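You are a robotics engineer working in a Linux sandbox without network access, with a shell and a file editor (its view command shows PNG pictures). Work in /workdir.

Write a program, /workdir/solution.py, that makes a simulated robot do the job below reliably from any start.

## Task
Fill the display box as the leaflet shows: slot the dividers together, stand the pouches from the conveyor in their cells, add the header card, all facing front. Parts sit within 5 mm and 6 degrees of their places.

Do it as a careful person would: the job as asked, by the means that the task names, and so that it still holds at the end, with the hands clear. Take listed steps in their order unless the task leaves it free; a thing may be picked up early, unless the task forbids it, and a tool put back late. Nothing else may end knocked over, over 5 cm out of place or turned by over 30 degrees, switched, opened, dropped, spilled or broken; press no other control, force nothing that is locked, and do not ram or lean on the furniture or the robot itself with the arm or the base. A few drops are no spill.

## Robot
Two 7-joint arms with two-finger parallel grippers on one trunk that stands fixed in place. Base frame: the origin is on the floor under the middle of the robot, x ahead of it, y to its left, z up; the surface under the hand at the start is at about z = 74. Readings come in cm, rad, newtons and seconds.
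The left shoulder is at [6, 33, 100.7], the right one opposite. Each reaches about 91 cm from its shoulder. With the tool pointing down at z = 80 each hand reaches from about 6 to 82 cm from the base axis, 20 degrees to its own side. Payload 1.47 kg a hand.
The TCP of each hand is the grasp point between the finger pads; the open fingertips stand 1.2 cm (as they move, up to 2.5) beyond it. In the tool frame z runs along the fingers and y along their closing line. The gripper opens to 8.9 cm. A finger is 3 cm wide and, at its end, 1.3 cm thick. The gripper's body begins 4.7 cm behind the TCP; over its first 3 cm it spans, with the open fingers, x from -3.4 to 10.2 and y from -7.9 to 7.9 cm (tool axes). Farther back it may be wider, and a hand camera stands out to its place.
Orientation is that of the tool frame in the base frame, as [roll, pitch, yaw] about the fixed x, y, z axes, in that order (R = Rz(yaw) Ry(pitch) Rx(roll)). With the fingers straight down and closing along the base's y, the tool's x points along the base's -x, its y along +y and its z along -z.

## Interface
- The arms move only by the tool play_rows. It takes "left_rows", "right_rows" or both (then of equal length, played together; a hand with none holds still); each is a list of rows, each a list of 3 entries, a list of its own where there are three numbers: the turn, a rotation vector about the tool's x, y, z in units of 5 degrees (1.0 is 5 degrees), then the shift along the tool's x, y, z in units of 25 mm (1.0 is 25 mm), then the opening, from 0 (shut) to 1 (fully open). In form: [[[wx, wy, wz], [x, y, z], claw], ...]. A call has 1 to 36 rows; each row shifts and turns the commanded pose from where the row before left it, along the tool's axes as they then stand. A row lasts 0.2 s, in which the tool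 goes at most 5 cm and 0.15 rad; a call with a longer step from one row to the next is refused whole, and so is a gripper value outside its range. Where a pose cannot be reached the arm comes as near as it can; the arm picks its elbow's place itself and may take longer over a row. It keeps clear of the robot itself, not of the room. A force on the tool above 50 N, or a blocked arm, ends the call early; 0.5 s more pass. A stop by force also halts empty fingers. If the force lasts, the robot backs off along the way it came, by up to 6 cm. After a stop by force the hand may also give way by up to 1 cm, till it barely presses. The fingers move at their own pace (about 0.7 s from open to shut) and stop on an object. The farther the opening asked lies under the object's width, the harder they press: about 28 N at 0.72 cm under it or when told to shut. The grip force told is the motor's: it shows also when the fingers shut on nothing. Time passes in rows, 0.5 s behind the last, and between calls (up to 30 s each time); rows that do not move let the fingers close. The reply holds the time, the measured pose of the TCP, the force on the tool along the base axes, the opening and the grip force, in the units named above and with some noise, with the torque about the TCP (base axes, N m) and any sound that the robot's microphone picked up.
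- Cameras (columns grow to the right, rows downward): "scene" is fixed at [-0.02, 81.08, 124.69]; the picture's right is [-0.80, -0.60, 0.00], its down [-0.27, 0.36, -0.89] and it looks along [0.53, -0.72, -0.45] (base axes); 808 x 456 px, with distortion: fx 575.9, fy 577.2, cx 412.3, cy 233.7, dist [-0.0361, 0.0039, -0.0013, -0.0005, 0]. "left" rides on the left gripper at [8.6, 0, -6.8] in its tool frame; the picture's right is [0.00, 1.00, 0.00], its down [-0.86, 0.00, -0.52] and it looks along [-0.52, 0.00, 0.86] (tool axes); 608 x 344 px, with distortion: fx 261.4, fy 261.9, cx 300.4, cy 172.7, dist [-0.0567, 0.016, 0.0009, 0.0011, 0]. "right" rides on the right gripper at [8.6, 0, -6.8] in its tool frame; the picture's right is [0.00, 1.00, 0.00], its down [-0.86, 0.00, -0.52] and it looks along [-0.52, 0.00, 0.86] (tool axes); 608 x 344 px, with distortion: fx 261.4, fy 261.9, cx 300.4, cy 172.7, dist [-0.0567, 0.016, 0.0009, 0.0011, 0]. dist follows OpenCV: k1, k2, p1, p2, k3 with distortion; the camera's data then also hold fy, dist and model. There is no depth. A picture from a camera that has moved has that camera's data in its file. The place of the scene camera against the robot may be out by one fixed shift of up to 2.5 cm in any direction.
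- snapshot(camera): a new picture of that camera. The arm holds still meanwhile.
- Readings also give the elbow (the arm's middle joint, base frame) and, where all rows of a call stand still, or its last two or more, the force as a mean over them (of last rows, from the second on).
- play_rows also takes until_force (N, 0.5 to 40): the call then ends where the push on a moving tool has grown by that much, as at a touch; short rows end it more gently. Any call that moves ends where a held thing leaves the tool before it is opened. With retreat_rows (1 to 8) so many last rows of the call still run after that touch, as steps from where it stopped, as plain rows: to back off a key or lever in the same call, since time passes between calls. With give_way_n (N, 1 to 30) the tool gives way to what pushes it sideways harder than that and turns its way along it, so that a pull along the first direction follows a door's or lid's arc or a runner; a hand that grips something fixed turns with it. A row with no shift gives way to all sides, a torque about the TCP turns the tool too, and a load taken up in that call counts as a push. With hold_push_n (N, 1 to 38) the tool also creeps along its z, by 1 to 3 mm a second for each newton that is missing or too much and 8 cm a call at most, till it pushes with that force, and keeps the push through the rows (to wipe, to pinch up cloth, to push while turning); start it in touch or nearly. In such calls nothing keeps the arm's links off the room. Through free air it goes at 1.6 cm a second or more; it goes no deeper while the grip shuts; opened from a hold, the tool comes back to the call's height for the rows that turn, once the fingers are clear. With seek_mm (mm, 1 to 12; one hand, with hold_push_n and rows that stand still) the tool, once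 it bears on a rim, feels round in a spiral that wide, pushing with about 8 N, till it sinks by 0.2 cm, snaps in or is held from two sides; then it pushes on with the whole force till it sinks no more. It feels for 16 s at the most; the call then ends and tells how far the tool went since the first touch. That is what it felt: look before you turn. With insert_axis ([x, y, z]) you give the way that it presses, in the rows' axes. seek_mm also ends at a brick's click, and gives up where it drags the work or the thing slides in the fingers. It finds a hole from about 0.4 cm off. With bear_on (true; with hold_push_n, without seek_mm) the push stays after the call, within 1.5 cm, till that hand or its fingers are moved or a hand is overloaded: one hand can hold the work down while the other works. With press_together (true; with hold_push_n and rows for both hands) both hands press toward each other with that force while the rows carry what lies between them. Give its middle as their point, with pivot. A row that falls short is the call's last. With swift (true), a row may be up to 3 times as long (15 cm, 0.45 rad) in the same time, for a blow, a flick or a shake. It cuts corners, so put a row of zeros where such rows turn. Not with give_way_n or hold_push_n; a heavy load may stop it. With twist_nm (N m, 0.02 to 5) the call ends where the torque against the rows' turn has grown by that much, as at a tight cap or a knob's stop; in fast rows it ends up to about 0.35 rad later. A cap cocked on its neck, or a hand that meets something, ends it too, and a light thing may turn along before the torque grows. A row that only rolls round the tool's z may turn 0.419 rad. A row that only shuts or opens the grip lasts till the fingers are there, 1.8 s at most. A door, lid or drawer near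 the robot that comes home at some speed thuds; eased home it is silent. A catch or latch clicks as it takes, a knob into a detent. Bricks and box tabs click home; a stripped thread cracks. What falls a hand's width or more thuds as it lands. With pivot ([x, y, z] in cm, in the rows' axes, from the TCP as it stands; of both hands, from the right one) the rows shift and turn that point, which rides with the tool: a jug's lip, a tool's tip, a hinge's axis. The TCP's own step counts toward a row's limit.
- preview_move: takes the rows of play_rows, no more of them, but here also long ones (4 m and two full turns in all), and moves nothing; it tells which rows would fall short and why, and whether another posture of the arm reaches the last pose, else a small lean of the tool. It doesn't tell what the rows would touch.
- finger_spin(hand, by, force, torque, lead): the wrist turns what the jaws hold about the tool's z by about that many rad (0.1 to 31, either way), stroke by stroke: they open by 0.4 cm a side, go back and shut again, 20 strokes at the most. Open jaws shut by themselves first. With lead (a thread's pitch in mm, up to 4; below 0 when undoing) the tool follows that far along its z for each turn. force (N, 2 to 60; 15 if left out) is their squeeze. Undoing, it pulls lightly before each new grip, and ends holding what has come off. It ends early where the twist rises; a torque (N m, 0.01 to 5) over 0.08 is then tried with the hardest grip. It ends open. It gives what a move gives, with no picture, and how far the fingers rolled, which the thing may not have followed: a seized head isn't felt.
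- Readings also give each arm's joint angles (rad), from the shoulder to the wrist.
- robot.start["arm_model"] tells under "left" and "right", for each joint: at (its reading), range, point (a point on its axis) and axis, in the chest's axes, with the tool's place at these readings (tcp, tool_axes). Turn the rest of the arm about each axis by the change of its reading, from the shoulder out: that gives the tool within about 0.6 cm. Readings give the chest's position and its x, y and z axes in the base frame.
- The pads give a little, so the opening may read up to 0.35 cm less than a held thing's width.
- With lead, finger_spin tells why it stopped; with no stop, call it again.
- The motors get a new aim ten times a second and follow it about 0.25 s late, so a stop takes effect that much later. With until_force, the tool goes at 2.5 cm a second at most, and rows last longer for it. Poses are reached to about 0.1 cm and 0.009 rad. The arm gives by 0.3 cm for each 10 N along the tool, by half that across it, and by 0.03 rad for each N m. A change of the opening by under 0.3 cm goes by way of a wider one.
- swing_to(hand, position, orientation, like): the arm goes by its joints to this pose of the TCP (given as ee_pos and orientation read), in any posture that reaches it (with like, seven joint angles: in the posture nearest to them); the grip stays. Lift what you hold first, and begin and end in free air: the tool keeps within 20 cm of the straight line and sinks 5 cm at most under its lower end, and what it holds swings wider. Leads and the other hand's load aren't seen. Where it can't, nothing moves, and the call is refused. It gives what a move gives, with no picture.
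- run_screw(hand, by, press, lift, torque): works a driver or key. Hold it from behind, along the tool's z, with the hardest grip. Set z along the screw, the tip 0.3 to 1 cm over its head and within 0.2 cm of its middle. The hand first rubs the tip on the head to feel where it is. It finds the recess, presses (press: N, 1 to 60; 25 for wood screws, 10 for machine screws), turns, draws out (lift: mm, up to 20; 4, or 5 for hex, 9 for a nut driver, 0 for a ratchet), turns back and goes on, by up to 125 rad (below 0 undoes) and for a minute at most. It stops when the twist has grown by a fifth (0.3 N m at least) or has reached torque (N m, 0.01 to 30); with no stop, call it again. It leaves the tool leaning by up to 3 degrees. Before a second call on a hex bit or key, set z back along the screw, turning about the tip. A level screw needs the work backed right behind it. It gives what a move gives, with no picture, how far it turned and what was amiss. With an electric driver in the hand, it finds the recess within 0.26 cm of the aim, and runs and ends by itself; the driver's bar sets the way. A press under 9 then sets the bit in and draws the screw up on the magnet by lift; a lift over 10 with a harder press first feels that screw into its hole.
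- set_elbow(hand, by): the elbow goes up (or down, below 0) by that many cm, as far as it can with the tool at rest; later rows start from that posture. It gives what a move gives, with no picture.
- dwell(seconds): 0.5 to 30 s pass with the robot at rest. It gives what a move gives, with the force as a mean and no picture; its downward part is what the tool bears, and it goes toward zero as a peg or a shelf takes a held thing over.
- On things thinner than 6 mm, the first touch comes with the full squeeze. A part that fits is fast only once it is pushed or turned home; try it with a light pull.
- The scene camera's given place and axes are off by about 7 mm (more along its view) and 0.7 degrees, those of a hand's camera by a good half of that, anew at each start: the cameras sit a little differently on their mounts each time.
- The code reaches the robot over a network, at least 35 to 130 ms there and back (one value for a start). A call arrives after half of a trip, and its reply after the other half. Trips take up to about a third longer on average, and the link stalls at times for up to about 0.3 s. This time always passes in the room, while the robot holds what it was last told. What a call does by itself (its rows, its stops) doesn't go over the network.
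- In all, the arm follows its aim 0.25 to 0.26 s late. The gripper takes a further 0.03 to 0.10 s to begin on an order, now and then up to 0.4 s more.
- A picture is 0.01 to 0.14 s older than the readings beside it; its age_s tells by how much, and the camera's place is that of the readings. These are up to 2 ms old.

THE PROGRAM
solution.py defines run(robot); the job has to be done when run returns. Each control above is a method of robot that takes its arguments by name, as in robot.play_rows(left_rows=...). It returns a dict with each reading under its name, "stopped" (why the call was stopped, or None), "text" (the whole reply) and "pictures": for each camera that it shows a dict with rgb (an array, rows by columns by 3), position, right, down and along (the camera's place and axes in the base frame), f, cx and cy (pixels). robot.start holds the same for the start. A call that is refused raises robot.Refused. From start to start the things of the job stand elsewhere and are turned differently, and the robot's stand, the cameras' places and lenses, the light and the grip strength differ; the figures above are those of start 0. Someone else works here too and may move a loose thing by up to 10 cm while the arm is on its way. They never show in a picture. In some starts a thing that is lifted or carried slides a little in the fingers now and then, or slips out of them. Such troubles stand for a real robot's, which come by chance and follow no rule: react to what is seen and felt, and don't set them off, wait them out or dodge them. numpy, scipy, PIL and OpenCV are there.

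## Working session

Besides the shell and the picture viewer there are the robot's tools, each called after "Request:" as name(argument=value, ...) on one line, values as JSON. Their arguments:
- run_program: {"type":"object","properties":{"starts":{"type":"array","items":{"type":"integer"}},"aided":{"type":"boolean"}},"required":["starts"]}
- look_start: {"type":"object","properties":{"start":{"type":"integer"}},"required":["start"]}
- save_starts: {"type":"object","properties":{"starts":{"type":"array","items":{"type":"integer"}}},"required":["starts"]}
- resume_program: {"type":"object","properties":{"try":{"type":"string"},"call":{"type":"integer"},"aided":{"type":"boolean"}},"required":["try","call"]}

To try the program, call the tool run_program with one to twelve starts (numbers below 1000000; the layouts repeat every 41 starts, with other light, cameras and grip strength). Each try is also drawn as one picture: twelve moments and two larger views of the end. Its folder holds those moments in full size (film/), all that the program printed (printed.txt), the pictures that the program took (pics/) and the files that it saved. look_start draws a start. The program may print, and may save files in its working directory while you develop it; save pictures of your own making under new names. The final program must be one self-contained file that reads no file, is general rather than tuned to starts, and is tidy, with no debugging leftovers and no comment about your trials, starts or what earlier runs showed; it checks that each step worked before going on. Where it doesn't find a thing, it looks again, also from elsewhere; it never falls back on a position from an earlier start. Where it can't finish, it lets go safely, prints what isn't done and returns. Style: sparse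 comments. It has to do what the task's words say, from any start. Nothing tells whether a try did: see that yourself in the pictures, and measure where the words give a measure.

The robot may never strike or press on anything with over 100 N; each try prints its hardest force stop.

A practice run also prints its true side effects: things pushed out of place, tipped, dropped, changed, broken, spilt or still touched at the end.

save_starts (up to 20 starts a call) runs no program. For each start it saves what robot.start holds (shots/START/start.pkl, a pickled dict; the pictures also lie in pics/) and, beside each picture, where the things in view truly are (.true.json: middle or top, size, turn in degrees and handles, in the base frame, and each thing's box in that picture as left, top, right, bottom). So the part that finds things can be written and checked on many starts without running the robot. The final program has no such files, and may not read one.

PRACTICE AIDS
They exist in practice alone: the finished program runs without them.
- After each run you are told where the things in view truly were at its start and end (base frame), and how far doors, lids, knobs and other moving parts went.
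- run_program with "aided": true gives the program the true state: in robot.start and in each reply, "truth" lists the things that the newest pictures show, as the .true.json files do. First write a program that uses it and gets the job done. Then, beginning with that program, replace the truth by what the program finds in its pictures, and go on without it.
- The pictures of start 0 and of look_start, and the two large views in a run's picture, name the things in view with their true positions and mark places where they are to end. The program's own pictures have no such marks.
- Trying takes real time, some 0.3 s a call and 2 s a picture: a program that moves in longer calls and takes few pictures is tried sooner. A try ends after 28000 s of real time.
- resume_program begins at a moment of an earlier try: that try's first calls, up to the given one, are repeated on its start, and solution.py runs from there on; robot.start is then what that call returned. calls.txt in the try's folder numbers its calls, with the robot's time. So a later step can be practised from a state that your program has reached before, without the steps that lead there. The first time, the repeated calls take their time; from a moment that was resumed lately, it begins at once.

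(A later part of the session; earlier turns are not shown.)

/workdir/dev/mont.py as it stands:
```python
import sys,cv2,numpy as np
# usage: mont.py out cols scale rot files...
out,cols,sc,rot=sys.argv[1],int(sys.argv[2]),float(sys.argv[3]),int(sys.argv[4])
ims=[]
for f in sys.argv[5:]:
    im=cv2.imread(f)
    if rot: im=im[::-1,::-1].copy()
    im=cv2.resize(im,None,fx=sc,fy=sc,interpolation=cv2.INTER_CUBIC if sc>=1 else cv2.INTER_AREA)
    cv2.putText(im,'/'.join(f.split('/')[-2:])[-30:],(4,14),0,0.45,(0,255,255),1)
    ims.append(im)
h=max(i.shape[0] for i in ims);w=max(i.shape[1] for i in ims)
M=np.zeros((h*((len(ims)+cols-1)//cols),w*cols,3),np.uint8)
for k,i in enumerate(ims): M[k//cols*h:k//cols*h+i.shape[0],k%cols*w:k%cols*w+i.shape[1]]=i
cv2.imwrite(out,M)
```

Request:
run_program(starts=[4008,4009,4010,4011,4012,4013])

```text
start 4008: the program ran to its end; ended at 920 s after 424 calls; force stops 0; side effects: none; picture: runs/056_start4008/film.png
truly, at the start (base frame, cm): long divider strip middle [41.5, 30.5, 77.5], turned -90.0 degrees; short divider strip middle [44.0, -27.0, 77.6], turned -90.0 degrees; long divider strip middle [47.0, 30.5, 77.5], turned -90.0 degrees; short divider strip middle [50.0, -27.0, 77.6], turned -90.0 degrees; header card middle [52.9, 30.5, 83.8], turned -90.0 degrees; mini pouch middle [66.7, 37.9, 85.5], turned -6.0 degrees; mini pouch middle [64.7, 29.9, 85.5], turned -101.0 degrees; mini pouch middle [65.1, 19.9, 85.5], turned -89.0 degrees; mini pouch middle [61.3, 7.8, 85.5], turned 121.0 degrees; mini pouch middle [65.0, -1.5, 85.5], turned -87.0 degrees; mini pouch middle [64.7, -10.9, 85.5], turned -102.0 degrees; mini pouch middle [64.3, -20.2, 85.5], turned -97.0 degrees; mini pouch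 middle [65.0, -29.4, 85.5], turned -81.0 degrees; mini pouch middle [65.7, -44.1, 85.5], turned -131.0 degrees; display box middle [47.4, 0.0, 77.7], turned -90.0 degrees
truly, at the end (base frame, cm): long divider strip middle [49.4, 0.2, 77.1], turned -90.0 degrees; short divider strip middle [47.1, 4.1, 77.2], turned 0.0 degrees; long divider strip middle [44.7, 0.2, 77.1], turned -90.0 degrees; short divider strip middle [47.1, -3.8, 77.1], turned -180.0 degrees; header card middle [54.3, 0.0, 83.4], turned -90.0 degrees; mini pouch middle [51.9, 0.1, 79.9], turned -90.0 degrees; mini pouch middle [51.9, 8.1, 79.9], turned -90.0 degrees; mini pouch middle [51.9, -7.8, 79.9], turned -90.0 degrees; mini pouch middle [47.3, -7.8, 79.9], turned -90.0 degrees; mini pouch middle [47.3, 8.1, 79.9], turned -90.0 degrees; mini pouch middle [47.3, 0.1, 79.9], turned -90.0 degrees; mini pouch middle [42.6, 8.0, 79.9], turned -90.0 degrees; mini pouch middle [42.5, 0.2, 79.9], turned -90.0 degrees; mini pouch middle [42.5, -7.8, 79.9], turned -90.0 degrees
The display box is filled.

start 4009: the program ran to its end; ended at 806 s after 401 calls; force stops 0; side effects: none; picture: runs/056_start4009/film.png
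truly, at the start (base frame, cm): long divider strip middle [41.5, 40.5, 77.5], turned -90.0 degrees; short divider strip middle [44.0, -17.0, 77.6], turned -90.0 degrees; long divider strip middle [47.0, 40.5, 77.5], turned -90.0 degrees; short divider strip middle [50.0, -17.0, 77.6], turned -90.0 degrees; header card middle [52.9, 40.5, 83.8], turned -90.0 degrees; mini pouch middle [63.7, 51.7, 85.5], turned 64.0 degrees; mini pouch middle [64.4, 36.6, 85.5], turned -157.0 degrees; mini pouch middle [65.3, 27.8, 85.5], turned -82.0 degrees; mini pouch middle [65.9, 18.5, 85.5], turned -95.0 degrees; mini pouch middle [64.0, 8.8, 85.5], turned -87.0 degrees; mini pouch middle [64.6, 1.0, 85.5], turned 6.0 degrees; mini pouch middle [64.7, -13.1, 85.5], turned 20.0 degrees; mini pouch middle [65.6, -21.5, 85.5], turned -86.0 degrees; mini pouch middle [63.1, -30.7, 85.5], turned -90.0 degrees; display box middle [47.4, 10.0, 77.7], turned -90.0 degrees
truly, at the end (base frame, cm): long divider strip middle [49.4, 10.0, 77.1], turned -90.0 degrees; short divider strip middle [47.0, 13.9, 77.1], turned 0.0 degrees; long divider strip middle [44.7, 10.0, 77.1], turned -90.0 degrees; short divider strip middle [47.1, 6.2, 77.1], turned 0.0 degrees; header card middle [54.6, 9.9, 83.4], turned -90.0 degrees; mini pouch middle [51.8, 10.1, 79.9], turned -90.0 degrees; mini pouch middle [51.8, 18.0, 79.9], turned -90.0 degrees; mini pouch middle [51.8, 2.1, 79.9], turned -90.0 degrees; mini pouch middle [47.2, 2.1, 79.9], turned -90.0 degrees; mini pouch middle [47.0, 17.9, 79.9], turned -90.0 degrees; mini pouch middle [47.1, 9.9, 79.9], turned -90.0 degrees; mini pouch middle [42.4, 17.9, 79.9], turned -90.0 degrees; mini pouch middle [42.3, 10.1, 79.9], turned -90.0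 degrees; mini pouch middle [42.3, 2.1, 79.9], turned -90.0 degrees; nut pouch middle [23.8, -92.5, 92.8], turned -87.0 degrees
The display box is filled.

start 4010: the program ran to its end; ended at 774 s after 395 calls; force stops 0; side effects: none; picture: runs/056_start4010/film.png
truly, at the start (base frame, cm): long divider strip middle [36.5, 40.5, 77.5], turned -90.0 degrees; short divider strip middle [39.0, -17.0, 77.6], turned -90.0 degrees; long divider strip middle [42.0, 40.5, 77.5], turned -90.0 degrees; short divider strip middle [45.0, -17.0, 77.6], turned -90.0 degrees; header card middle [47.9, 40.5, 83.8], turned -90.0 degrees; mini pouch middle [60.1, 49.1, 85.5], turned -93.0 degrees; mini pouch middle [59.7, 39.0, 85.5], turned -100.0 degrees; mini pouch middle [60.6, 29.9, 85.5], turned -81.0 degrees; mini pouch middle [60.3, 20.1, 85.5], turned -100.0 degrees; mini pouch middle [59.7, 9.9, 85.5], turned -81.0 degrees; mini pouch middle [60.0, -1.1, 85.5], turned -105.0 degrees; mini pouch middle [59.5, -10.5, 85.5], turned -87.0 degrees; mini pouch middle [59.2, -20.6, 85.5], turned -78.0 degrees; mini pouch middle [59.8, -31.7, 85.5], turned -88.0 degrees; display box middle [42.4, 10.0, 77.7], turned -90.0 degrees; display leaflet middle [82.4, 5.0, 96.3], turned -90.0 degrees
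truly, at the end (base frame, cm): long divider strip middle [44.4, 10.3, 77.1], turned -90.0 degrees; short divider strip middle [42.1, 14.2, 77.1], turned 0.0 degrees; long divider strip middle [39.8, 10.3, 77.1], turned -90.0 degrees; short divider strip middle [42.1, 6.4, 77.1], turned 180.0 degrees; header card middle [49.7, 10.2, 83.4], turned -90.0 degrees; mini pouch middle [47.0, 10.1, 79.9], turned -90.0 degrees; mini pouch middle [46.9, 18.1, 79.9], turned -90.0 degrees; mini pouch middle [46.8, 2.3, 79.9], turned -90.0 degrees; mini pouch middle [42.3, 2.2, 79.9], turned -90.0 degrees; mini pouch middle [42.4, 18.1, 79.9], turned -90.0 degrees; mini pouch middle [42.2, 10.2, 79.9], turned -90.0 degrees; mini pouch middle [37.5, 18.1, 79.9], turned -90.0 degrees; mini pouch middle [37.4, 10.1, 79.9], turned -90.0 degrees; mini pouch middle [37.5, 2.4, 79.9], turned -90.0 degrees; nut pouch middle [18.7, -92.5, 92.8], turned -87.0 degrees
The display box is filled.

start 4011: the program ran to its end; ended at 938 s after 448 calls; force stops 0; side effects: none; picture: runs/056_start4011/film.png
truly, at the start (base frame, cm): long divider strip middle [31.5, 30.5, 77.5], turned -90.0 degrees; short divider strip middle [34.0, -27.0, 77.6], turned -90.0 degrees; long divider strip middle [37.0, 30.5, 77.5], turned -90.0 degrees; short divider strip middle [40.0, -27.0, 77.6], turned -90.0 degrees; header card middle [42.9, 30.5, 83.8], turned -90.0 degrees; mini pouch middle [53.2, 42.4, 85.5], turned -96.0 degrees; mini pouch middle [54.3, 29.0, 85.5], turned -95.0 degrees; mini pouch middle [55.0, 18.5, 85.5], turned -84.0 degrees; mini pouch middle [55.0, 7.4, 85.5], turned -84.0 degrees; mini pouch middle [53.7, -2.0, 85.5], turned -100.0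 degrees; mini pouch middle [55.1, -12.6, 85.5], turned -90.0 degrees; mini pouch middle [54.6, -22.2, 85.5], turned -84.0 degrees; mini pouch middle [55.0, -31.5, 85.5], turned -83.0 degrees; mini pouch middle [55.2, -51.1, 85.5], turned 114.0 degrees; display box middle [37.4, 0.0, 77.7], turned -90.0 degrees; display leaflet middle [77.4, -5.0, 96.3], turned -90.0 degrees
truly, at the end (base frame, cm): long divider strip middle [39.6, -0.3, 77.1], turned 90.0 degrees; short divider strip middle [37.2, 3.7, 77.2], turned -180.0 degrees; long divider strip middle [34.9, -0.3, 77.1], turned -90.0 degrees; short divider strip middle [37.2, -4.2, 77.1], turned -180.0 degrees; header card middle [44.4, -0.1, 83.4], turned -90.0 degrees; mini pouch middle [42.0, -0.2, 79.9], turned -90.0 degrees; mini pouch middle [41.9, 7.6, 79.9], turned -90.0 degrees; mini pouch middle [41.9, -8.0, 79.9], turned -90.0 degrees; mini pouch middle [37.2, -7.9, 79.9], turned -90.0 degrees; mini pouch middle [37.2, 7.8, 79.9], turned -90.0 degrees; mini pouch middle [37.3, -0.2, 79.9], turned -90.0 degrees; mini pouch middle [32.5, 7.8, 79.9], turned -90.0 degrees; mini pouch middle [32.6, 0.0, 79.9], turned -90.0 degrees; mini pouch middle [32.5, -7.7, 79.9], turned -90.0 degrees
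The display box is filled.

start 4012: the program ran to its end; ended at 957 s after 466 calls; force stops 0; side effects: none; picture: runs/056_start4012/film.png
truly, at the start (base frame, cm): long divider strip middle [46.5, 30.5, 77.5], turned -90.0 degrees; short divider strip middle [49.0, -27.0, 77.6], turned -90.0 degrees; long divider strip middle [52.0, 30.5, 77.5], turned -90.0 degrees; short divider strip middle [55.0, -27.0, 77.6], turned -90.0 degrees; header card middle [57.9, 30.5, 83.8], turned -90.0 degrees; mini pouch middle [69.6, 40.4, 85.5], turned 3.0 degrees; mini pouch middle [71.4, 31.1, 85.5], turned -96.0 degrees; mini pouch middle [70.1, 23.6, 85.5], turned -13.0 degrees; mini pouch middle [70.3, 11.6, 85.5], turned -103.0 degrees; mini pouch middle [70.2, -0.9, 85.5], turned -82.0 degrees; mini pouch middle [71.6, -9.4, 85.5], turned -10.0 degrees; mini pouch middle [69.7, -19.2, 85.5], turned -14.0 degrees; mini pouch middle [69.8, -29.6, 85.5], turned -80.0 degrees; mini pouch middle [71.1, -47.9, 85.5], turned 34.0 degrees; display box middle [52.4, 0.0, 77.7], turned -90.0 degrees
truly, at the end (base frame, cm): long divider strip middle [54.5, 0.3, 77.1], turned -90.0 degrees; short divider strip middle [52.2, 4.2, 77.2], turned 0.0 degrees; long divider strip middle [49.8, 0.3, 77.1], turned -90.0 degrees; short divider strip middle [52.2, -3.7, 77.1], turned -180.0 degrees; header card middle [59.6, 0.3, 83.4], turned -90.0 degrees; mini pouch middle [56.9, 0.1, 79.9], turned -90.0 degrees; mini pouch middle [57.0, 8.1, 79.9], turned -90.0 degrees; mini pouch middle [57.1, -7.7, 79.9], turned -90.0 degrees; mini pouch middle [52.2, -7.7, 79.9], turned -90.0 degrees; mini pouch middle [52.2, 8.1, 79.9], turned -90.0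 degrees; mini pouch middle [52.1, 0.2, 79.9], turned -90.0 degrees; mini pouch middle [47.4, 8.1, 79.9], turned -90.0 degrees; mini pouch middle [47.5, 0.2, 79.9], turned -90.0 degrees; mini pouch middle [47.5, -7.7, 79.9], turned -90.0 degrees
The display box is filled.

start 4013: the program ran to its end; ended at 768 s after 393 calls; force stops 0; side effects: none; picture: runs/056_start4013/film.png
truly, at the start (base frame, cm): long divider strip middle [46.5, 45.5, 77.5], turned -90.0 degrees; short divider strip middle [49.0, -12.0, 77.6], turned -90.0 degrees; long divider strip middle [52.0, 45.5, 77.5], turned -90.0 degrees; short divider strip middle [55.0, -12.0, 77.6], turned -90.0 degrees; header card middle [57.9, 45.5, 83.8], turned -90.0 degrees; mini pouch middle [69.5, 53.7, 85.5], turned -101.0 degrees; mini pouch middle [69.8, 42.0, 85.5], turned -145.0 degrees; mini pouch middle [70.6, 32.4, 85.5], turned -83.0 degrees; mini pouch middle [70.2, 22.5, 85.5], turned -99.0 degrees; mini pouch middle [70.0, 13.5, 85.5], turned -87.0 degrees; mini pouch middle [68.8, 2.9, 85.5], turned -176.0 degrees; mini pouch middle [68.8, -7.6, 85.5], turned -90.0 degrees; mini pouch middle [69.8, -16.4, 85.5], turned -83.0 degrees; mini pouch middle [70.6, -34.8, 85.5], turned -157.0 degrees; display box middle [52.4, 15.0, 77.7], turned -90.0 degrees
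truly, at the end (base frame, cm): long divider strip middle [54.5, 15.1, 77.1], turned -90.0 degrees; short divider strip middle [52.1, 19.1, 77.2], turned -180.0 degrees; long divider strip middle [49.8, 15.1, 77.1], turned -90.0 degrees; short divider strip middle [52.2, 11.2, 77.1], turned -180.0 degrees; header card middle [59.6, 15.0, 83.4], turned -90.0 degrees; mini pouch middle [56.9, 15.2, 79.9], turned -90.0 degrees; mini pouch middle [56.8, 23.0, 79.9], turned -90.0 degrees; mini pouch middle [56.8, 7.1, 79.9], turned -90.0 degrees; mini pouch middle [52.0, 7.3, 79.9], turned -90.0 degrees; mini pouch middle [52.1, 23.2, 79.9], turned -90.0 degrees; mini pouch middle [52.2, 15.2, 79.9], turned -90.0 degrees; mini pouch middle [47.4, 22.9, 79.9], turned -90.0 degrees; mini pouch middle [47.5, 15.3, 79.9], turned -90.0 degrees; mini pouch middle [47.5, 7.4, 79.9], turned -90.0 degrees; nut pouch middle [28.7, -87.5, 92.8], turned -87.0 degrees; nut pouch middle [10.7, -87.5, 92.8], turned -93.0 degrees
The display box is filled.
```

View /workdir/runs/056_start4011/film.png

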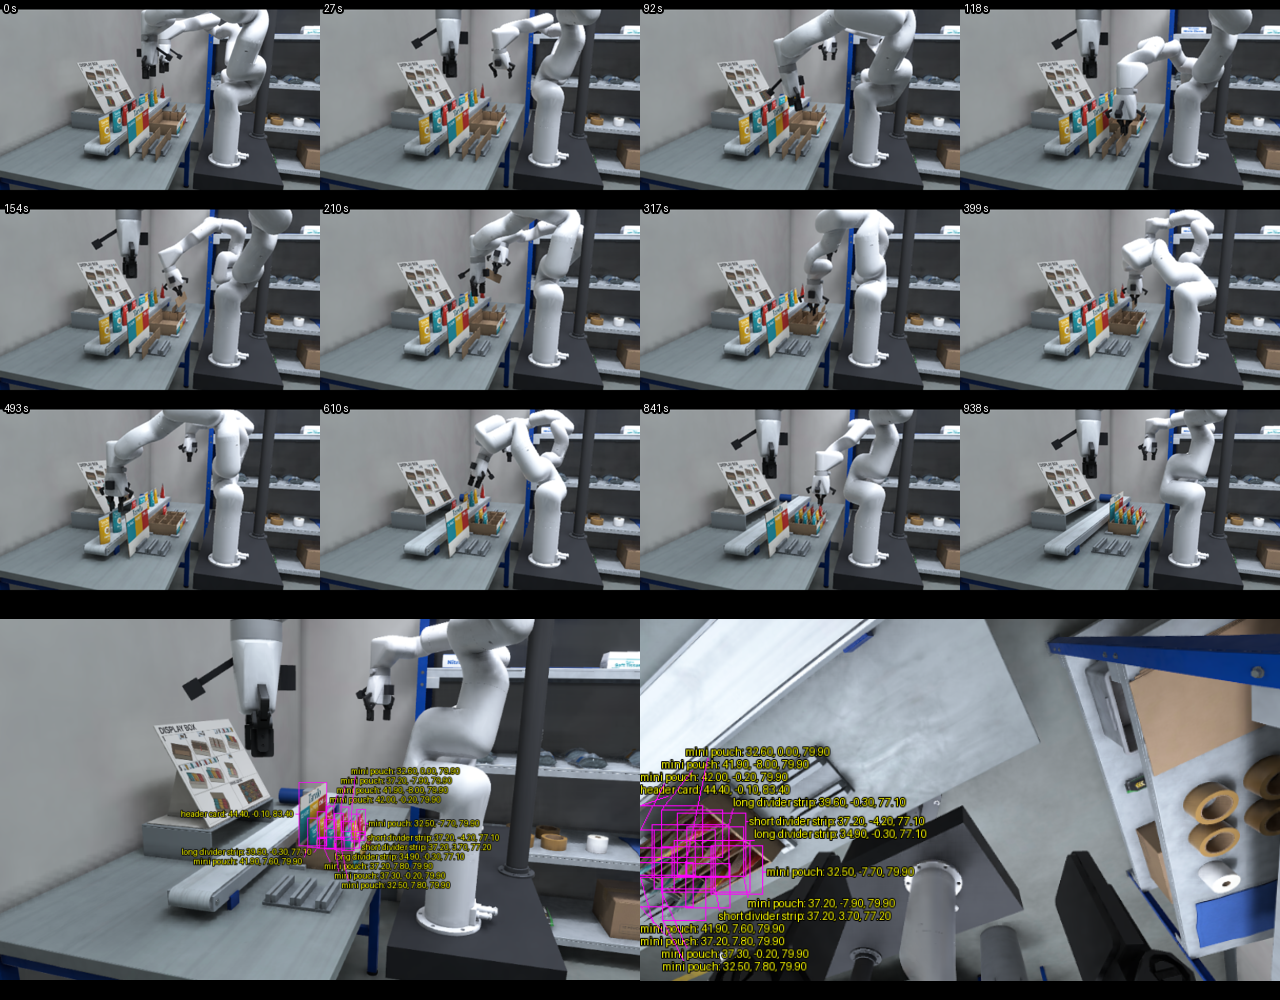

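Request:
run_program(starts=[4014,4015,4016,4017,4018,4019])

```text
start 4014: the program ran to its end; ended at 842 s after 422 calls; force stops 0; side effects: none; picture: runs/057_start4014/film.png
truly, at the start (base frame, cm): long divider strip middle [46.5, 30.5, 77.5], turned -90.0 degrees; short divider strip middle [49.0, -27.0, 77.6], turned -90.0 degrees; long divider strip middle [52.0, 30.5, 77.5], turned -90.0 degrees; short divider strip middle [55.0, -27.0, 77.6], turned -90.0 degrees; header card middle [57.9, 30.5, 83.8], turned -90.0 degrees; mini pouch middle [71.0, 42.7, 85.5], turned 127.0 degrees; mini pouch middle [69.0, 24.7, 85.5], turned 55.0 degrees; mini pouch middle [71.6, 16.8, 85.5], turned -10.0 degrees; mini pouch middle [71.7, 6.2, 85.5], turned 180.0 degrees; mini pouch middle [69.4, -1.8, 85.5], turned -85.0 degrees; mini pouch middle [70.0, -11.5, 85.5], turned -97.0 degrees; mini pouch middle [70.7, -19.5, 85.5], turned 158.0 degrees; mini pouch middle [69.8, -28.9, 85.5], turned -88.0 degrees; mini pouch middle [68.7, -46.7, 85.5], turned 1.0 degrees; display box middle [52.4, 0.0, 77.7], turned -90.0 degrees
truly, at the end (base frame, cm): long divider strip middle [54.5, 0.1, 77.1], turned -90.0 degrees; short divider strip middle [52.1, 4.0, 77.1], turned -180.0 degrees; long divider strip middle [49.8, 0.1, 77.1], turned -90.0 degrees; short divider strip middle [52.1, -3.9, 77.1], turned -180.0 degrees; header card middle [59.6, 0.0, 83.4], turned -90.0 degrees; mini pouch middle [56.7, 0.2, 79.9], turned -90.0 degrees; mini pouch middle [56.8, 7.9, 79.9], turned -90.0 degrees; mini pouch middle [56.8, -8.0, 79.9], turned -90.0 degrees; mini pouch middle [52.0, -7.8, 79.9], turned -90.0 degrees; mini pouch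 middle [52.0, 8.0, 79.9], turned -90.0 degrees; mini pouch middle [52.2, 0.1, 79.9], turned -90.0 degrees; mini pouch middle [47.4, 7.8, 79.9], turned -90.0 degrees; mini pouch middle [47.5, 0.0, 79.9], turned -90.0 degrees; mini pouch middle [47.4, -7.8, 79.9], turned -90.0 degrees
The display box is filled.

start 4015: the program ran to its end; ended at 4349 s after 2363 calls; force stops 0; side effects: none; picture: runs/057_start4015/film.png
truly, at the start (base frame, cm): long divider strip middle [36.5, 30.5, 77.5], turned -90.0 degrees; short divider strip middle [39.0, -27.0, 77.6], turned -90.0 degrees; long divider strip middle [42.0, 30.5, 77.5], turned -90.0 degrees; short divider strip middle [45.0, -27.0, 77.6], turned -90.0 degrees; header card middle [47.9, 30.5, 83.8], turned -90.0 degrees; mini pouch middle [60.3, 38.3, 85.5], turned -99.0 degrees; mini pouch middle [59.9, 28.6, 85.5], turned -88.0 degrees; mini pouch middle [60.7, 18.7, 85.5], turned -84.0 degrees; mini pouch middle [60.0, 8.5, 85.5], turned -94.0 degrees; mini pouch middle [60.7, -1.5, 85.5], turned 100.0 degrees; mini pouch middle [60.1, -11.4, 85.5], turned -93.0 degrees; mini pouch middle [59.3, -21.6, 85.5], turned -91.0 degrees; mini pouch middle [60.1, -32.7, 85.5], turned -88.0 degrees; mini pouch middle [60.3, -48.0, 85.5], turned -97.0 degrees; display box middle [42.4, 0.0, 77.7], turned -90.0 degrees
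truly, at the end (base frame, cm): long divider strip middle [42.4, -1.3, 77.8], turned -100.0 degrees; short divider strip middle [40.8, 3.0, 77.6], turned 170.0 degrees; long divider strip middle [37.8, -0.5, 77.8], turned -100.0 degrees; short divider strip middle [39.4, -4.7, 78.0], turned 170.0 degrees; header card middle [47.5, -1.8, 84.0], turned -100.0 degrees; mini pouch middle [44.6, -1.4, 80.5], turned -100.0 degrees; mini pouch middle [46.2, 6.1, 80.1], turned -99.0 degrees; mini pouch middle [43.4, -9.1, 80.9], turned -100.0 degrees; mini pouch middle [38.8, -8.3, 80.9], turned -100.0 degrees; mini pouch middle [41.4, 7.0, 80.1], turned -100.0 degrees; mini pouch middle [40.1, -0.7, 80.5], turned -100.0 degrees; mini pouch middle [36.9, 7.7, 80.2], turned -100.0 degrees; mini pouch middle [35.5, 0.3, 80.5], turned -100.0 degrees; mini pouch middle [34.2, -7.6, 80.9], turned -100.0 degrees
The display box is filled.

start 4016: the program ran to its end; ended at 754 s after 400 calls; force stops 0; side effects: none; picture: runs/057_start4016/film.png
truly, at the start (base frame, cm): long divider strip middle [36.5, 40.5, 77.5], turned -90.0 degrees; short divider strip middle [39.0, -17.0, 77.6], turned -90.0 degrees; long divider strip middle [42.0, 40.5, 77.5], turned -90.0 degrees; short divider strip middle [45.0, -17.0, 77.6], turned -90.0 degrees; header card middle [47.9, 40.5, 83.8], turned -90.0 degrees; mini pouch middle [60.0, 48.5, 85.5], turned -98.0 degrees; mini pouch middle [59.2, 39.0, 85.5], turned -86.0 degrees; mini pouch middle [59.3, 29.4, 85.5], turned -83.0 degrees; mini pouch middle [60.1, 19.1, 85.5], turned -89.0 degrees; mini pouch middle [59.5, 10.3, 85.5], turned -85.0 degrees; mini pouch middle [59.5, -1.5, 85.5],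 turned -94.0 degrees; mini pouch middle [59.6, -11.3, 85.5], turned -90.0 degrees; mini pouch middle [59.9, -21.2, 85.5], turned -79.0 degrees; mini pouch middle [59.8, -29.5, 85.5], turned -2.0 degrees; display box middle [42.4, 10.0, 77.7], turned -90.0 degrees; display leaflet middle [82.4, 5.0, 96.3], turned -90.0 degrees
truly, at the end (base frame, cm): long divider strip middle [44.5, 10.1, 77.1], turned -90.0 degrees; short divider strip middle [42.1, 14.1, 77.1], turned 0.0 degrees; long divider strip middle [39.8, 10.1, 77.1], turned -90.0 degrees; short divider strip middle [42.1, 6.2, 77.1], turned 0.0 degrees; header card middle [49.7, 10.1, 83.4], turned -90.0 degrees; mini pouch middle [46.9, 10.0, 79.9], turned -90.0 degrees; mini pouch middle [46.8, 18.0, 79.9], turned -90.0 degrees; mini pouch middle [46.8, 2.1, 79.9], turned -90.0 degrees; mini pouch middle [42.1, 2.1, 79.9], turned -90.0 degrees; mini pouch middle [42.1, 18.0, 79.9], turned -90.0 degrees; mini pouch middle [42.2, 10.1, 79.9], turned -90.0 degrees; mini pouch middle [37.4, 18.0, 79.9], turned -90.0 degrees; mini pouch middle [37.4, 10.1, 79.9], turned -90.0 degrees; mini pouch middle [37.4, 2.2, 79.9], turned -90.0 degrees; nut pouch middle [18.8, -92.5, 92.8], turned -87.0 degrees
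The display box is filled.

start 4017: the program ran to its end; ended at 804 s after 413 calls; force stops 0; side effects: none; picture: runs/057_start4017/film.png
truly, at the start (base frame, cm): long divider strip middle [36.5, 30.5, 77.5], turned -90.0 degrees; short divider strip middle [39.0, -27.0, 77.6], turned -90.0 degrees; long divider strip middle [42.0, 30.5, 77.5], turned -90.0 degrees; short divider strip middle [45.0, -27.0, 77.6], turned -90.0 degrees; header card middle [47.9, 30.5, 83.8], turned -90.0 degrees; mini pouch middle [60.4, 40.0, 85.5], turned -100.0 degrees; mini pouch middle [59.7, 29.8, 85.5], turned -94.0 degrees; mini pouch middle [59.3, 17.8, 85.5], turned -84.0 degrees; mini pouch middle [59.5, 8.3, 85.5], turned -89.0 degrees; mini pouch middle [60.0, -0.6, 85.5], turned -83.0 degrees; mini pouch middle [61.1, -8.2, 85.5], turned 2.0 degrees; mini pouch middle [58.3, -16.3, 85.5], turned -132.0 degrees; mini pouch middle [60.3, -29.7, 85.5], turned -78.0 degrees; mini pouch middle [59.7, -40.0, 85.5], turned -87.0 degrees; display box middle [42.4, 0.0, 77.7], turned -90.0 degrees; display leaflet middle [81.6, -5.0, 96.3], turned -90.0 degrees
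truly, at the end (base frame, cm): long divider strip middle [44.4, 0.1, 77.1], turned -90.0 degrees; short divider strip middle [42.0, 3.9, 77.2], turned 0.0 degrees; long divider strip middle [39.7, 0.0, 77.1], turned -90.0 degrees; short divider strip middle [42.0, -3.9, 77.1], turned -179.0 degrees; header card middle [49.4, -0.1, 83.4], turned -90.0 degrees; mini pouch middle [46.8, -0.1, 79.9], turned -89.0 degrees; mini pouch middle [46.7, 7.9, 79.9], turned -90.0 degrees; mini pouch middle [46.8, -7.7, 79.9], turned -89.0 degrees; mini pouch middle [42.1, -7.9, 79.9], turned -89.0 degrees; mini pouch middle [42.1, 7.9, 79.9], turned -90.0 degrees; mini pouch middle [42.1, 0.0, 79.9], turned -90.0 degrees; mini pouch middle [37.3, 7.7, 79.9], turned -90.0 degrees; mini pouch middle [37.3, 0.0, 79.9], turned -90.0 degrees; mini pouch middle [37.4, -7.8, 79.9], turned -90.0 degrees
The display box is filled.

start 4018: the program ran to its end; ended at 748 s after 391 calls; force stops 0; side effects: none; picture: runs/057_start4018/film.png
truly, at the start (base frame, cm): long divider strip middle [31.5, 35.5, 77.5], turned -90.0 degrees; short divider strip middle [34.0, -22.0, 77.6], turned -90.0 degrees; long divider strip middle [37.0, 35.5, 77.5], turned -90.0 degrees; short divider strip middle [40.0, -22.0, 77.6], turned -90.0 degrees; header card middle [42.9, 35.5, 83.8], turned -90.0 degrees; mini pouch middle [55.0, 44.3, 85.5], turned -106.0 degrees; mini pouch middle [54.7, 34.6, 85.5], turned -90.0 degrees; mini pouch middle [54.8, 22.5, 85.5], turned -82.0 degrees; mini pouch middle [54.9, 12.7, 85.5], turned -87.0 degrees; mini pouch middle [53.7, 3.6, 85.5], turned 39.0 degrees; mini pouch middle [55.0, -6.5, 85.5], turned -97.0 degrees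; mini pouch middle [54.8, -17.5, 85.5], turned -87.0 degrees; mini pouch middle [54.9, -29.1, 85.5], turned -87.0 degrees; mini pouch middle [53.6, -45.4, 85.5], turned -109.0 degrees; display box middle [37.4, 5.0, 77.7], turned -90.0 degrees; display leaflet middle [77.4, 0.0, 96.3], turned -90.0 degrees
truly, at the end (base frame, cm): long divider strip middle [39.6, 5.0, 77.1], turned -90.0 degrees; short divider strip middle [37.3, 8.9, 77.1], turned 0.0 degrees; long divider strip middle [34.9, 5.0, 77.1], turned -90.0 degrees; short divider strip middle [37.3, 1.1, 77.1], turned -180.0 degrees; header card middle [44.3, 5.1, 83.4], turned -90.0 degrees; mini pouch middle [41.9, 4.9, 79.9], turned -90.0 degrees; mini pouch middle [41.9, 13.1, 79.9], turned -90.0 degrees; mini pouch middle [41.9, -2.8, 79.9], turned -90.0 degrees; mini pouch middle [37.1, -2.7, 79.9], turned -90.0 degrees; mini pouch middle [37.4, 12.9, 79.9], turned -90.0 degrees; mini pouch middle [37.3, 5.1, 79.9], turned -90.0 degrees; mini pouch middle [32.4, 13.0, 79.9], turned -90.0 degrees; mini pouch middle [32.4, 5.2, 79.9], turned -90.0 degrees; mini pouch middle [32.5, -2.8, 79.9], turned -90.0 degrees
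The display box is filled.

start 4019: the program ran to its end; ended at 762 s after 386 calls; force stops 0; side effects: none; picture: runs/057_start4019/film.png
truly, at the start (base frame, cm): long divider strip middle [36.5, 45.5, 77.5], turned -90.0 degrees; short divider strip middle [39.0, -12.0, 77.6], turned -90.0 degrees; long divider strip middle [42.0, 45.5, 77.5], turned -90.0 degrees; short divider strip middle [45.0, -12.0, 77.6], turned -90.0 degrees; header card middle [47.9, 45.5, 83.8], turned -90.0 degrees; mini pouch middle [59.5, 54.6, 85.5], turned -100.0 degrees; mini pouch middle [59.5, 43.0, 85.5], turned -95.0 degrees; mini pouch middle [59.4, 31.8, 85.5], turned -83.0 degrees; mini pouch middle [58.1, 23.2, 85.5], turned 180.0 degrees; mini pouch middle [60.0, 13.6, 85.5], turned -89.0 degrees; mini pouch middle [59.8, 2.5, 85.5], turned -92.0 degrees; mini pouch middle [59.5, -6.5, 85.5], turned -94.0 degrees; mini pouch middle [60.1, -21.3, 85.5], turned 126.0 degrees; mini pouch middle [60.5, -34.7, 85.5], turned 60.0 degrees; display box middle [42.4, 15.0, 77.7], turned -90.0 degrees; display leaflet middle [82.4, 10.0, 96.3], turned -90.0 degrees
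truly, at the end (base frame, cm): long divider strip middle [44.5, 14.9, 77.1], turned -90.0 degrees; short divider strip middle [42.1, 18.9, 77.1], turned 0.0 degrees; long divider strip middle [39.8, 14.9, 77.1], turned -90.0 degrees; short divider strip middle [42.1, 11.0, 77.1], turned 0.0 degrees; header card middle [49.7, 15.1, 83.4], turned -90.0 degrees; mini pouch middle [47.0, 14.9, 79.9], turned -90.0 degrees; mini pouch middle [46.9, 23.0, 79.9], turned -90.0 degrees; mini pouch middle [46.8, 7.2, 79.9], turned -90.0 degrees; mini pouch middle [42.2, 7.1, 79.9], turned -90.0 degrees; mini pouch middle [42.2, 22.9, 79.9], turned -90.0 degrees; mini pouch middle [42.2, 14.9, 79.9], turned -90.0 degrees; mini pouch middle [37.5, 22.9, 79.9], turned -90.0 degrees; mini pouch middle [37.6, 15.1, 79.9], turned -90.0 degrees; mini pouch middle [37.6, 7.0, 79.9], turned -90.0 degrees; nut pouch middle [18.8, -87.5, 92.8], turned -87.0 degrees
The display box is filled.
```

```bash
cd /workdir && cat runs/057_start4015/printed.txt | tail -20; ls runs/057_start4015 runs/057_start4015/film; ls runs/057_start4015/pics | wc -l; cat /tmp/l.py
```

```text
The display box is filled.
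runs/057_start4015:
calls.txt
film
film.png
pics
printed.txt
solution.py

runs/057_start4015/film:
00_0s.png
01_110s.png
02_178s.png
03_399s.png
04_776s.png
05_1062s.png
06_1465s.png
07_1809s.png
08_2470s.png
09_3370s.png
10_3736s.png
11_4349s.png
1038
import glob,sys
d=sys.argv[1]
files=[f for f in sorted(glob.glob(d+'/pics/*t.png'),key=lambda f:int(f.split('/')[-1].split('_')[0])) if '/000_' not in f]
calls=[l.split() for l in open(d+'/calls.txt') if 'snapshot' in l]
print(len(files),len(calls))
print(' '.join(f"{f.split('/')[-1][:-4].replace('_left','L').replace('_right','R')}:c{c[0]}:{float(c[1]):.0f}s" for f,c in zip(files,calls) if float(c[1])>float(sys.argv[2]) and float(c[1])<float(sys.argv[3])))
```

View /workdir/runs/057_start4015/film.png

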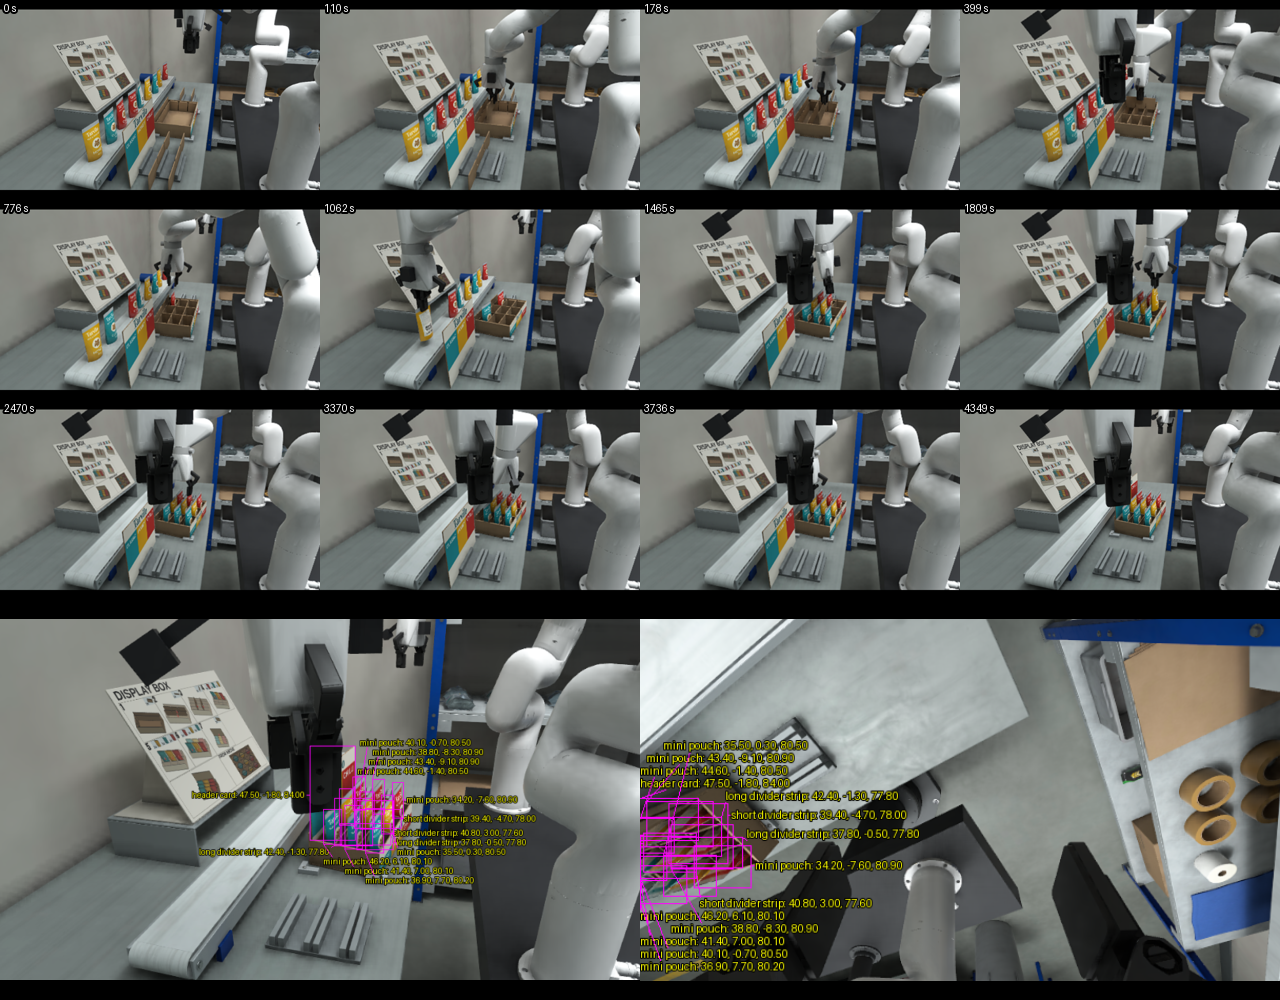

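```bash
cd /workdir && timeout 60 python /tmp/l.py runs/057_start4015 370 800; cmp solution.py runs/057_start4015/solution.py && echo same
python - <<'E'
import numpy as np
got=np.array([[42.4,-1.3,77.8],[37.8,-0.5,77.8],[40.8,3.0,77.6],[39.4,-4.7,78.0],[47.5,-1.8,84.0],
[44.6,-1.4,80.5],[46.2,6.1,80.1],[43.4,-9.1,80.9],[38.8,-8.3,80.9],[41.4,7.0,80.1],[40.1,-0.7,80.5],[36.9,7.7,80.2],[35.5,0.3,80.5],[34.2,-7.6,80.9]])
want=np.array([[2.35,0,77.1],[-2.35,0,77.1],[0,3.95,77.1],[0,-3.95,77.1],[7.45,0,83.4],
[4.7,0,79.9],[4.7,7.9,79.9],[4.7,-7.9,79.9],[0,-7.9,79.9],[0,7.9,79.9],[0,0,79.9],[-4.7,7.9,79.9],[-4.7,0,79.9],[-4.7,-7.9,79.9]])
a=want-want.mean(0);b=got-got.mean(0)
U,S,Vt=np.linalg.svd(b.T@a);R=U@np.diag([1,1,np.linalg.det(U@Vt)])@Vt
from scipy.spatial.transform import Rotation as Ro
print(Ro.from_matrix(R).as_euler('xyz',degrees=True).round(1), (got.mean(0)+R@(np.array([0.4,0,77.7])-want.mean(0))).round(1))
print(np.linalg.norm(b-a@R.T,axis=1).round(2))
E
```

```text
516 516
203R:c172:378s 206R:c175:383s 208R:c177:387s 214R:c182:399s 223R:c191:410s 426R:c386:629s 428R:c388:637s 431R:c390:642s 433R:c392:649s 435R:c394:654s 438R:c397:662s 440R:c399:672s 442R:c401:676s 445R:c403:697s 450R:c408:710s 468R:c425:738s 470R:c427:742s 473L:c430:750s 478L:c435:762s 490L:c446:779s 492L:c448:781s 494L:c450:787s 496L:c452:792s 498L:c454:799s
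same
[ -2.9   0.1 -10. ] [40.5 -0.9 78.3]
[0.09 0.1  0.09 0.06 0.01 0.19 0.18 0.18 0.17 0.13 0.05 0.21 0.18 0.1 ]
```

```bash
cd /workdir && sed -n 183,215p runs/057_start4015/calls.txt | cut -c1-200; echo ...; sed -n 375,388p runs/057_start4015/calls.txt | cut -c1-200; P=runs/057_start4015/pics; timeout 60 python dev/mont.py /tmp/m.png 2 1 0 $P/208_right.png $P/214_right.png $P/223_right.png $P/426_right.png $P/428_right.png $P/431_right.png
```

```text
183 399.8 s play_rows
184 400.5 s play_rows
185 401.7 s play_rows
186 402.9 s play_rows
187 404.1 s play_rows
188 405.2 s play_rows
189 407.7 s play_rows
190 410.1 s play_rows
191 410.2 s snapshot
192 411.1 s play_rows
193 411.8 s play_rows
194 413.0 s play_rows
195 414.2 s play_rows
196 415.4 s play_rows
197 416.5 s play_rows
198 419.1 s play_rows
199 421.5 s play_rows
200 422.2 s play_rows
201 423.0 s play_rows
202 423.8 s play_rows
203 425.0 s play_rows
204 426.1 s play_rows
205 427.3 s play_rows
206 428.5 s play_rows
207 430.5 s play_rows
208 432.7 s play_rows
209 434.1 s play_rows
210 438.7 s play_rows
211 439.5 s play_rows
212 440.3 s play_rows
213 441.0 s play_rows
214 442.1 s play_rows
215 442.9 s play_rows
...
375 614.5 s play_rows
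376 615.3 s play_rows
377 616.1 s play_rows
378 616.9 s play_rows
379 618.0 s play_rows
380 619.9 s play_rows
381 620.6 s play_rows
382 622.4 s play_rows
383 623.3 s play_rows
384 624.5 s play_rows
385 629.2 s play_rows
386 629.2 s snapshot
387 636.6 s play_rows
388 636.6 s snapshot
```

View /tmp/m.png

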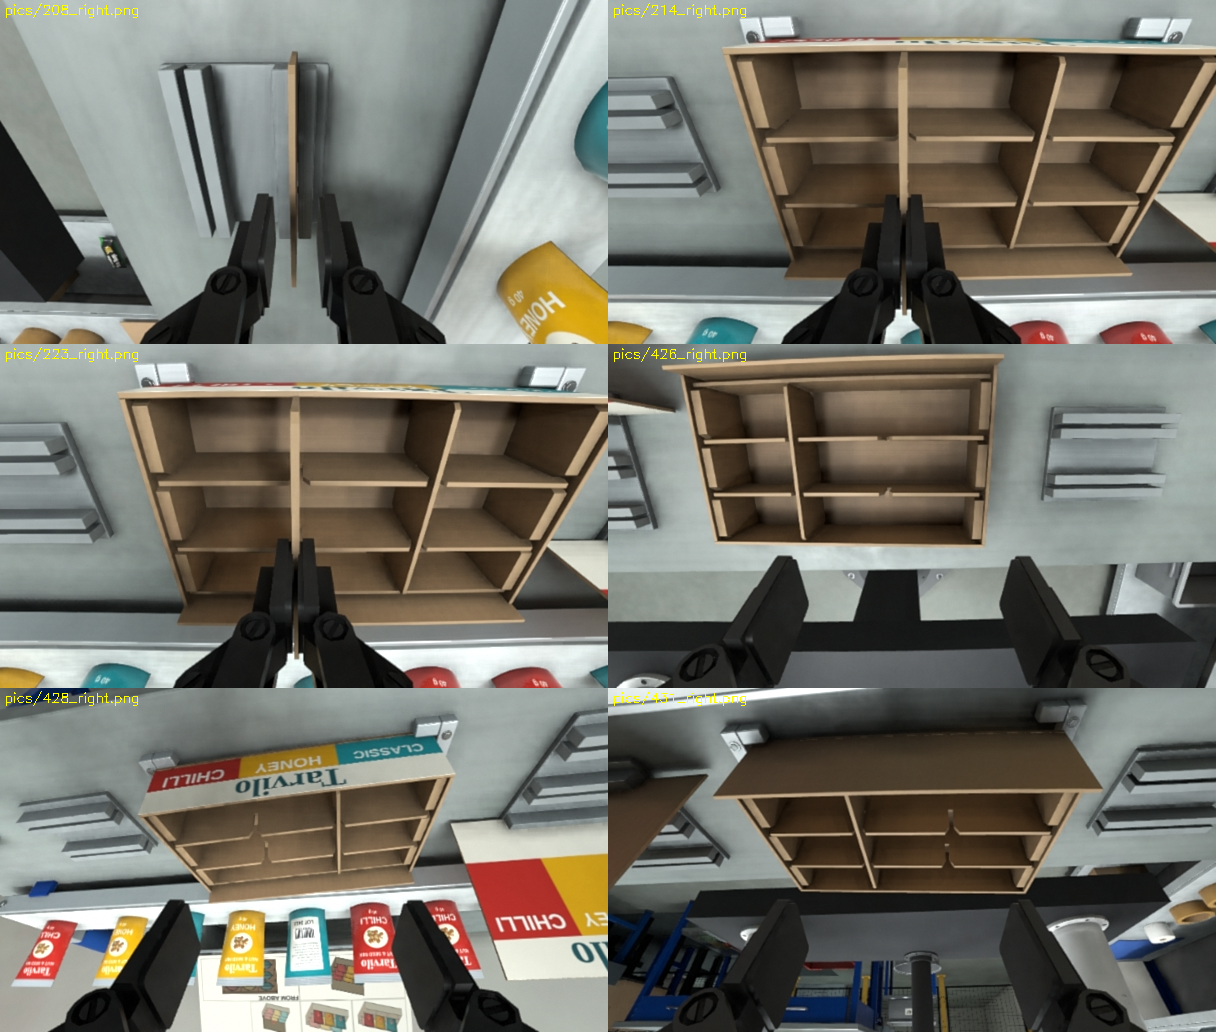

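```bash
cd /workdir && P=runs/057_start4015/pics; timeout 60 python dev/mont.py /tmp/m.png 3 0.75 0 $P/433_right.png $P/435_right.png $P/438_right.png $P/440_right.png $P/442_right.png $P/445_right.png $P/450_right.png $P/468_right.png $P/470_right.png $P/473_left.png $P/478_left.png $P/490_left.png; timeout 60 python /tmp/l.py runs/057_start4015 0 380;  timeout 60 python /tmp/l.py runs/057_start4015 799 1100
```

```text
516 516
005R:c4:12s 008R:c6:14s 010R:c8:17s 013R:c10:21s 015R:c12:23s 017R:c14:25s 020R:c16:27s 022R:c18:30s 026L:c21:37s 029L:c23:38s 031L:c25:42s 034L:c27:45s 036L:c29:47s 038L:c31:50s 041L:c33:52s 043L:c35:54s 046L:c37:87s 048L:c39:91s 051L:c41:98s 057L:c46:109s 079L:c64:134s 083L:c67:143s 085L:c69:147s 091L:c74:157s 101L:c82:168s 112R:c92:186s 115R:c94:193s 117R:c96:196s 121R:c99:206s 123R:c101:213s 126R:c103:215s 140R:c115:246s 142R:c117:250s 145R:c119:265s 147R:c121:272s 150R:c123:299s 155R:c128:308s 173R:c145:333s 176R:c147:336s 178R:c149:340s 184R:c155:352s 203R:c172:378s
516 516
503L:c459:808s 517L:c472:839s 519L:c474:843s 521L:c476:846s 527L:c482:854s 539L:c493:872s 541L:c495:876s 543L:c497:880s 548L:c502:887s 557L:c511:902s 559L:c513:905s 562L:c515:909s 567L:c520:916s 575L:c528:931s 577L:c530:935s 579L:c532:941s 581L:c534:946s 583L:c536:950s 592L:c544:962s 594L:c546:966s 596L:c548:975s 598L:c550:980s 600L:c552:989s 605L:c557:1000s 617L:c568:1016s 619L:c570:1018s 621L:c572:1024s 628L:c579:1043s 634L:c585:1049s 652L:c602:1076s 654L:c604:1083s 656L:c606:1086s 658L:c608:1093s 660L:c610:1097s 662L:c612:1100s
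```

View /tmp/m.png

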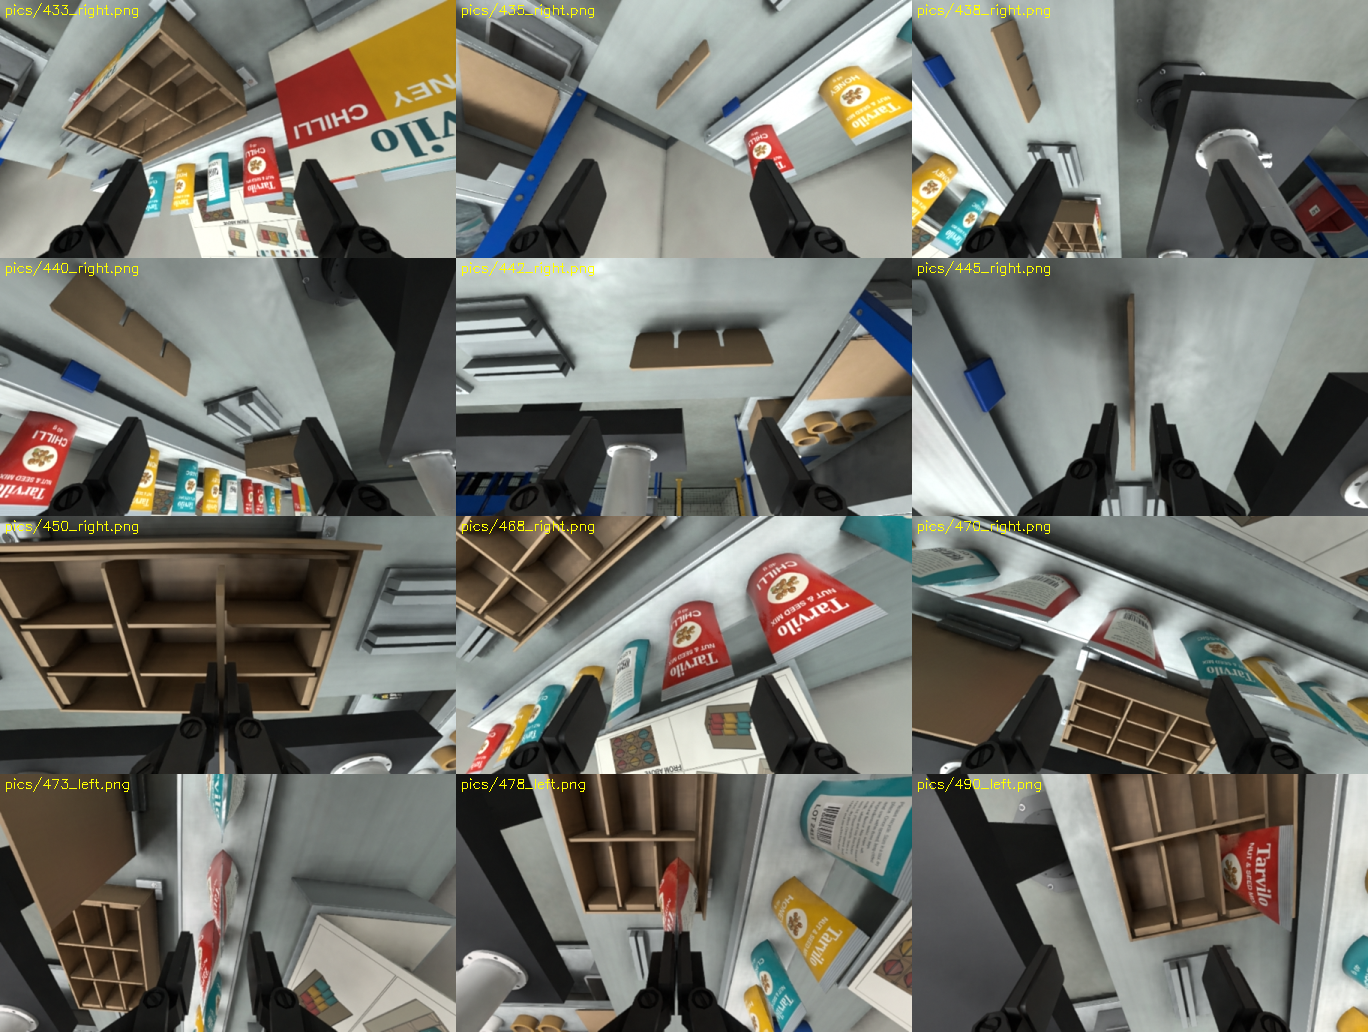

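```bash
cd /workdir && P=runs/057_start4015/pics; timeout 60 python dev/mont.py /tmp/m.png 3 0.75 0 $P/492_left.png $P/503_left.png $P/517_left.png $P/527_left.png $P/539_left.png $P/548_left.png $P/557_left.png $P/567_left.png $P/575_left.png $P/579_left.png $P/594_left.png $P/605_left.png; timeout 60 python dev/mont.py /tmp/m2.png 2 0.85 0 runs/057_start4015/film/0[3-6]*.png
```

```text
(no output)
```

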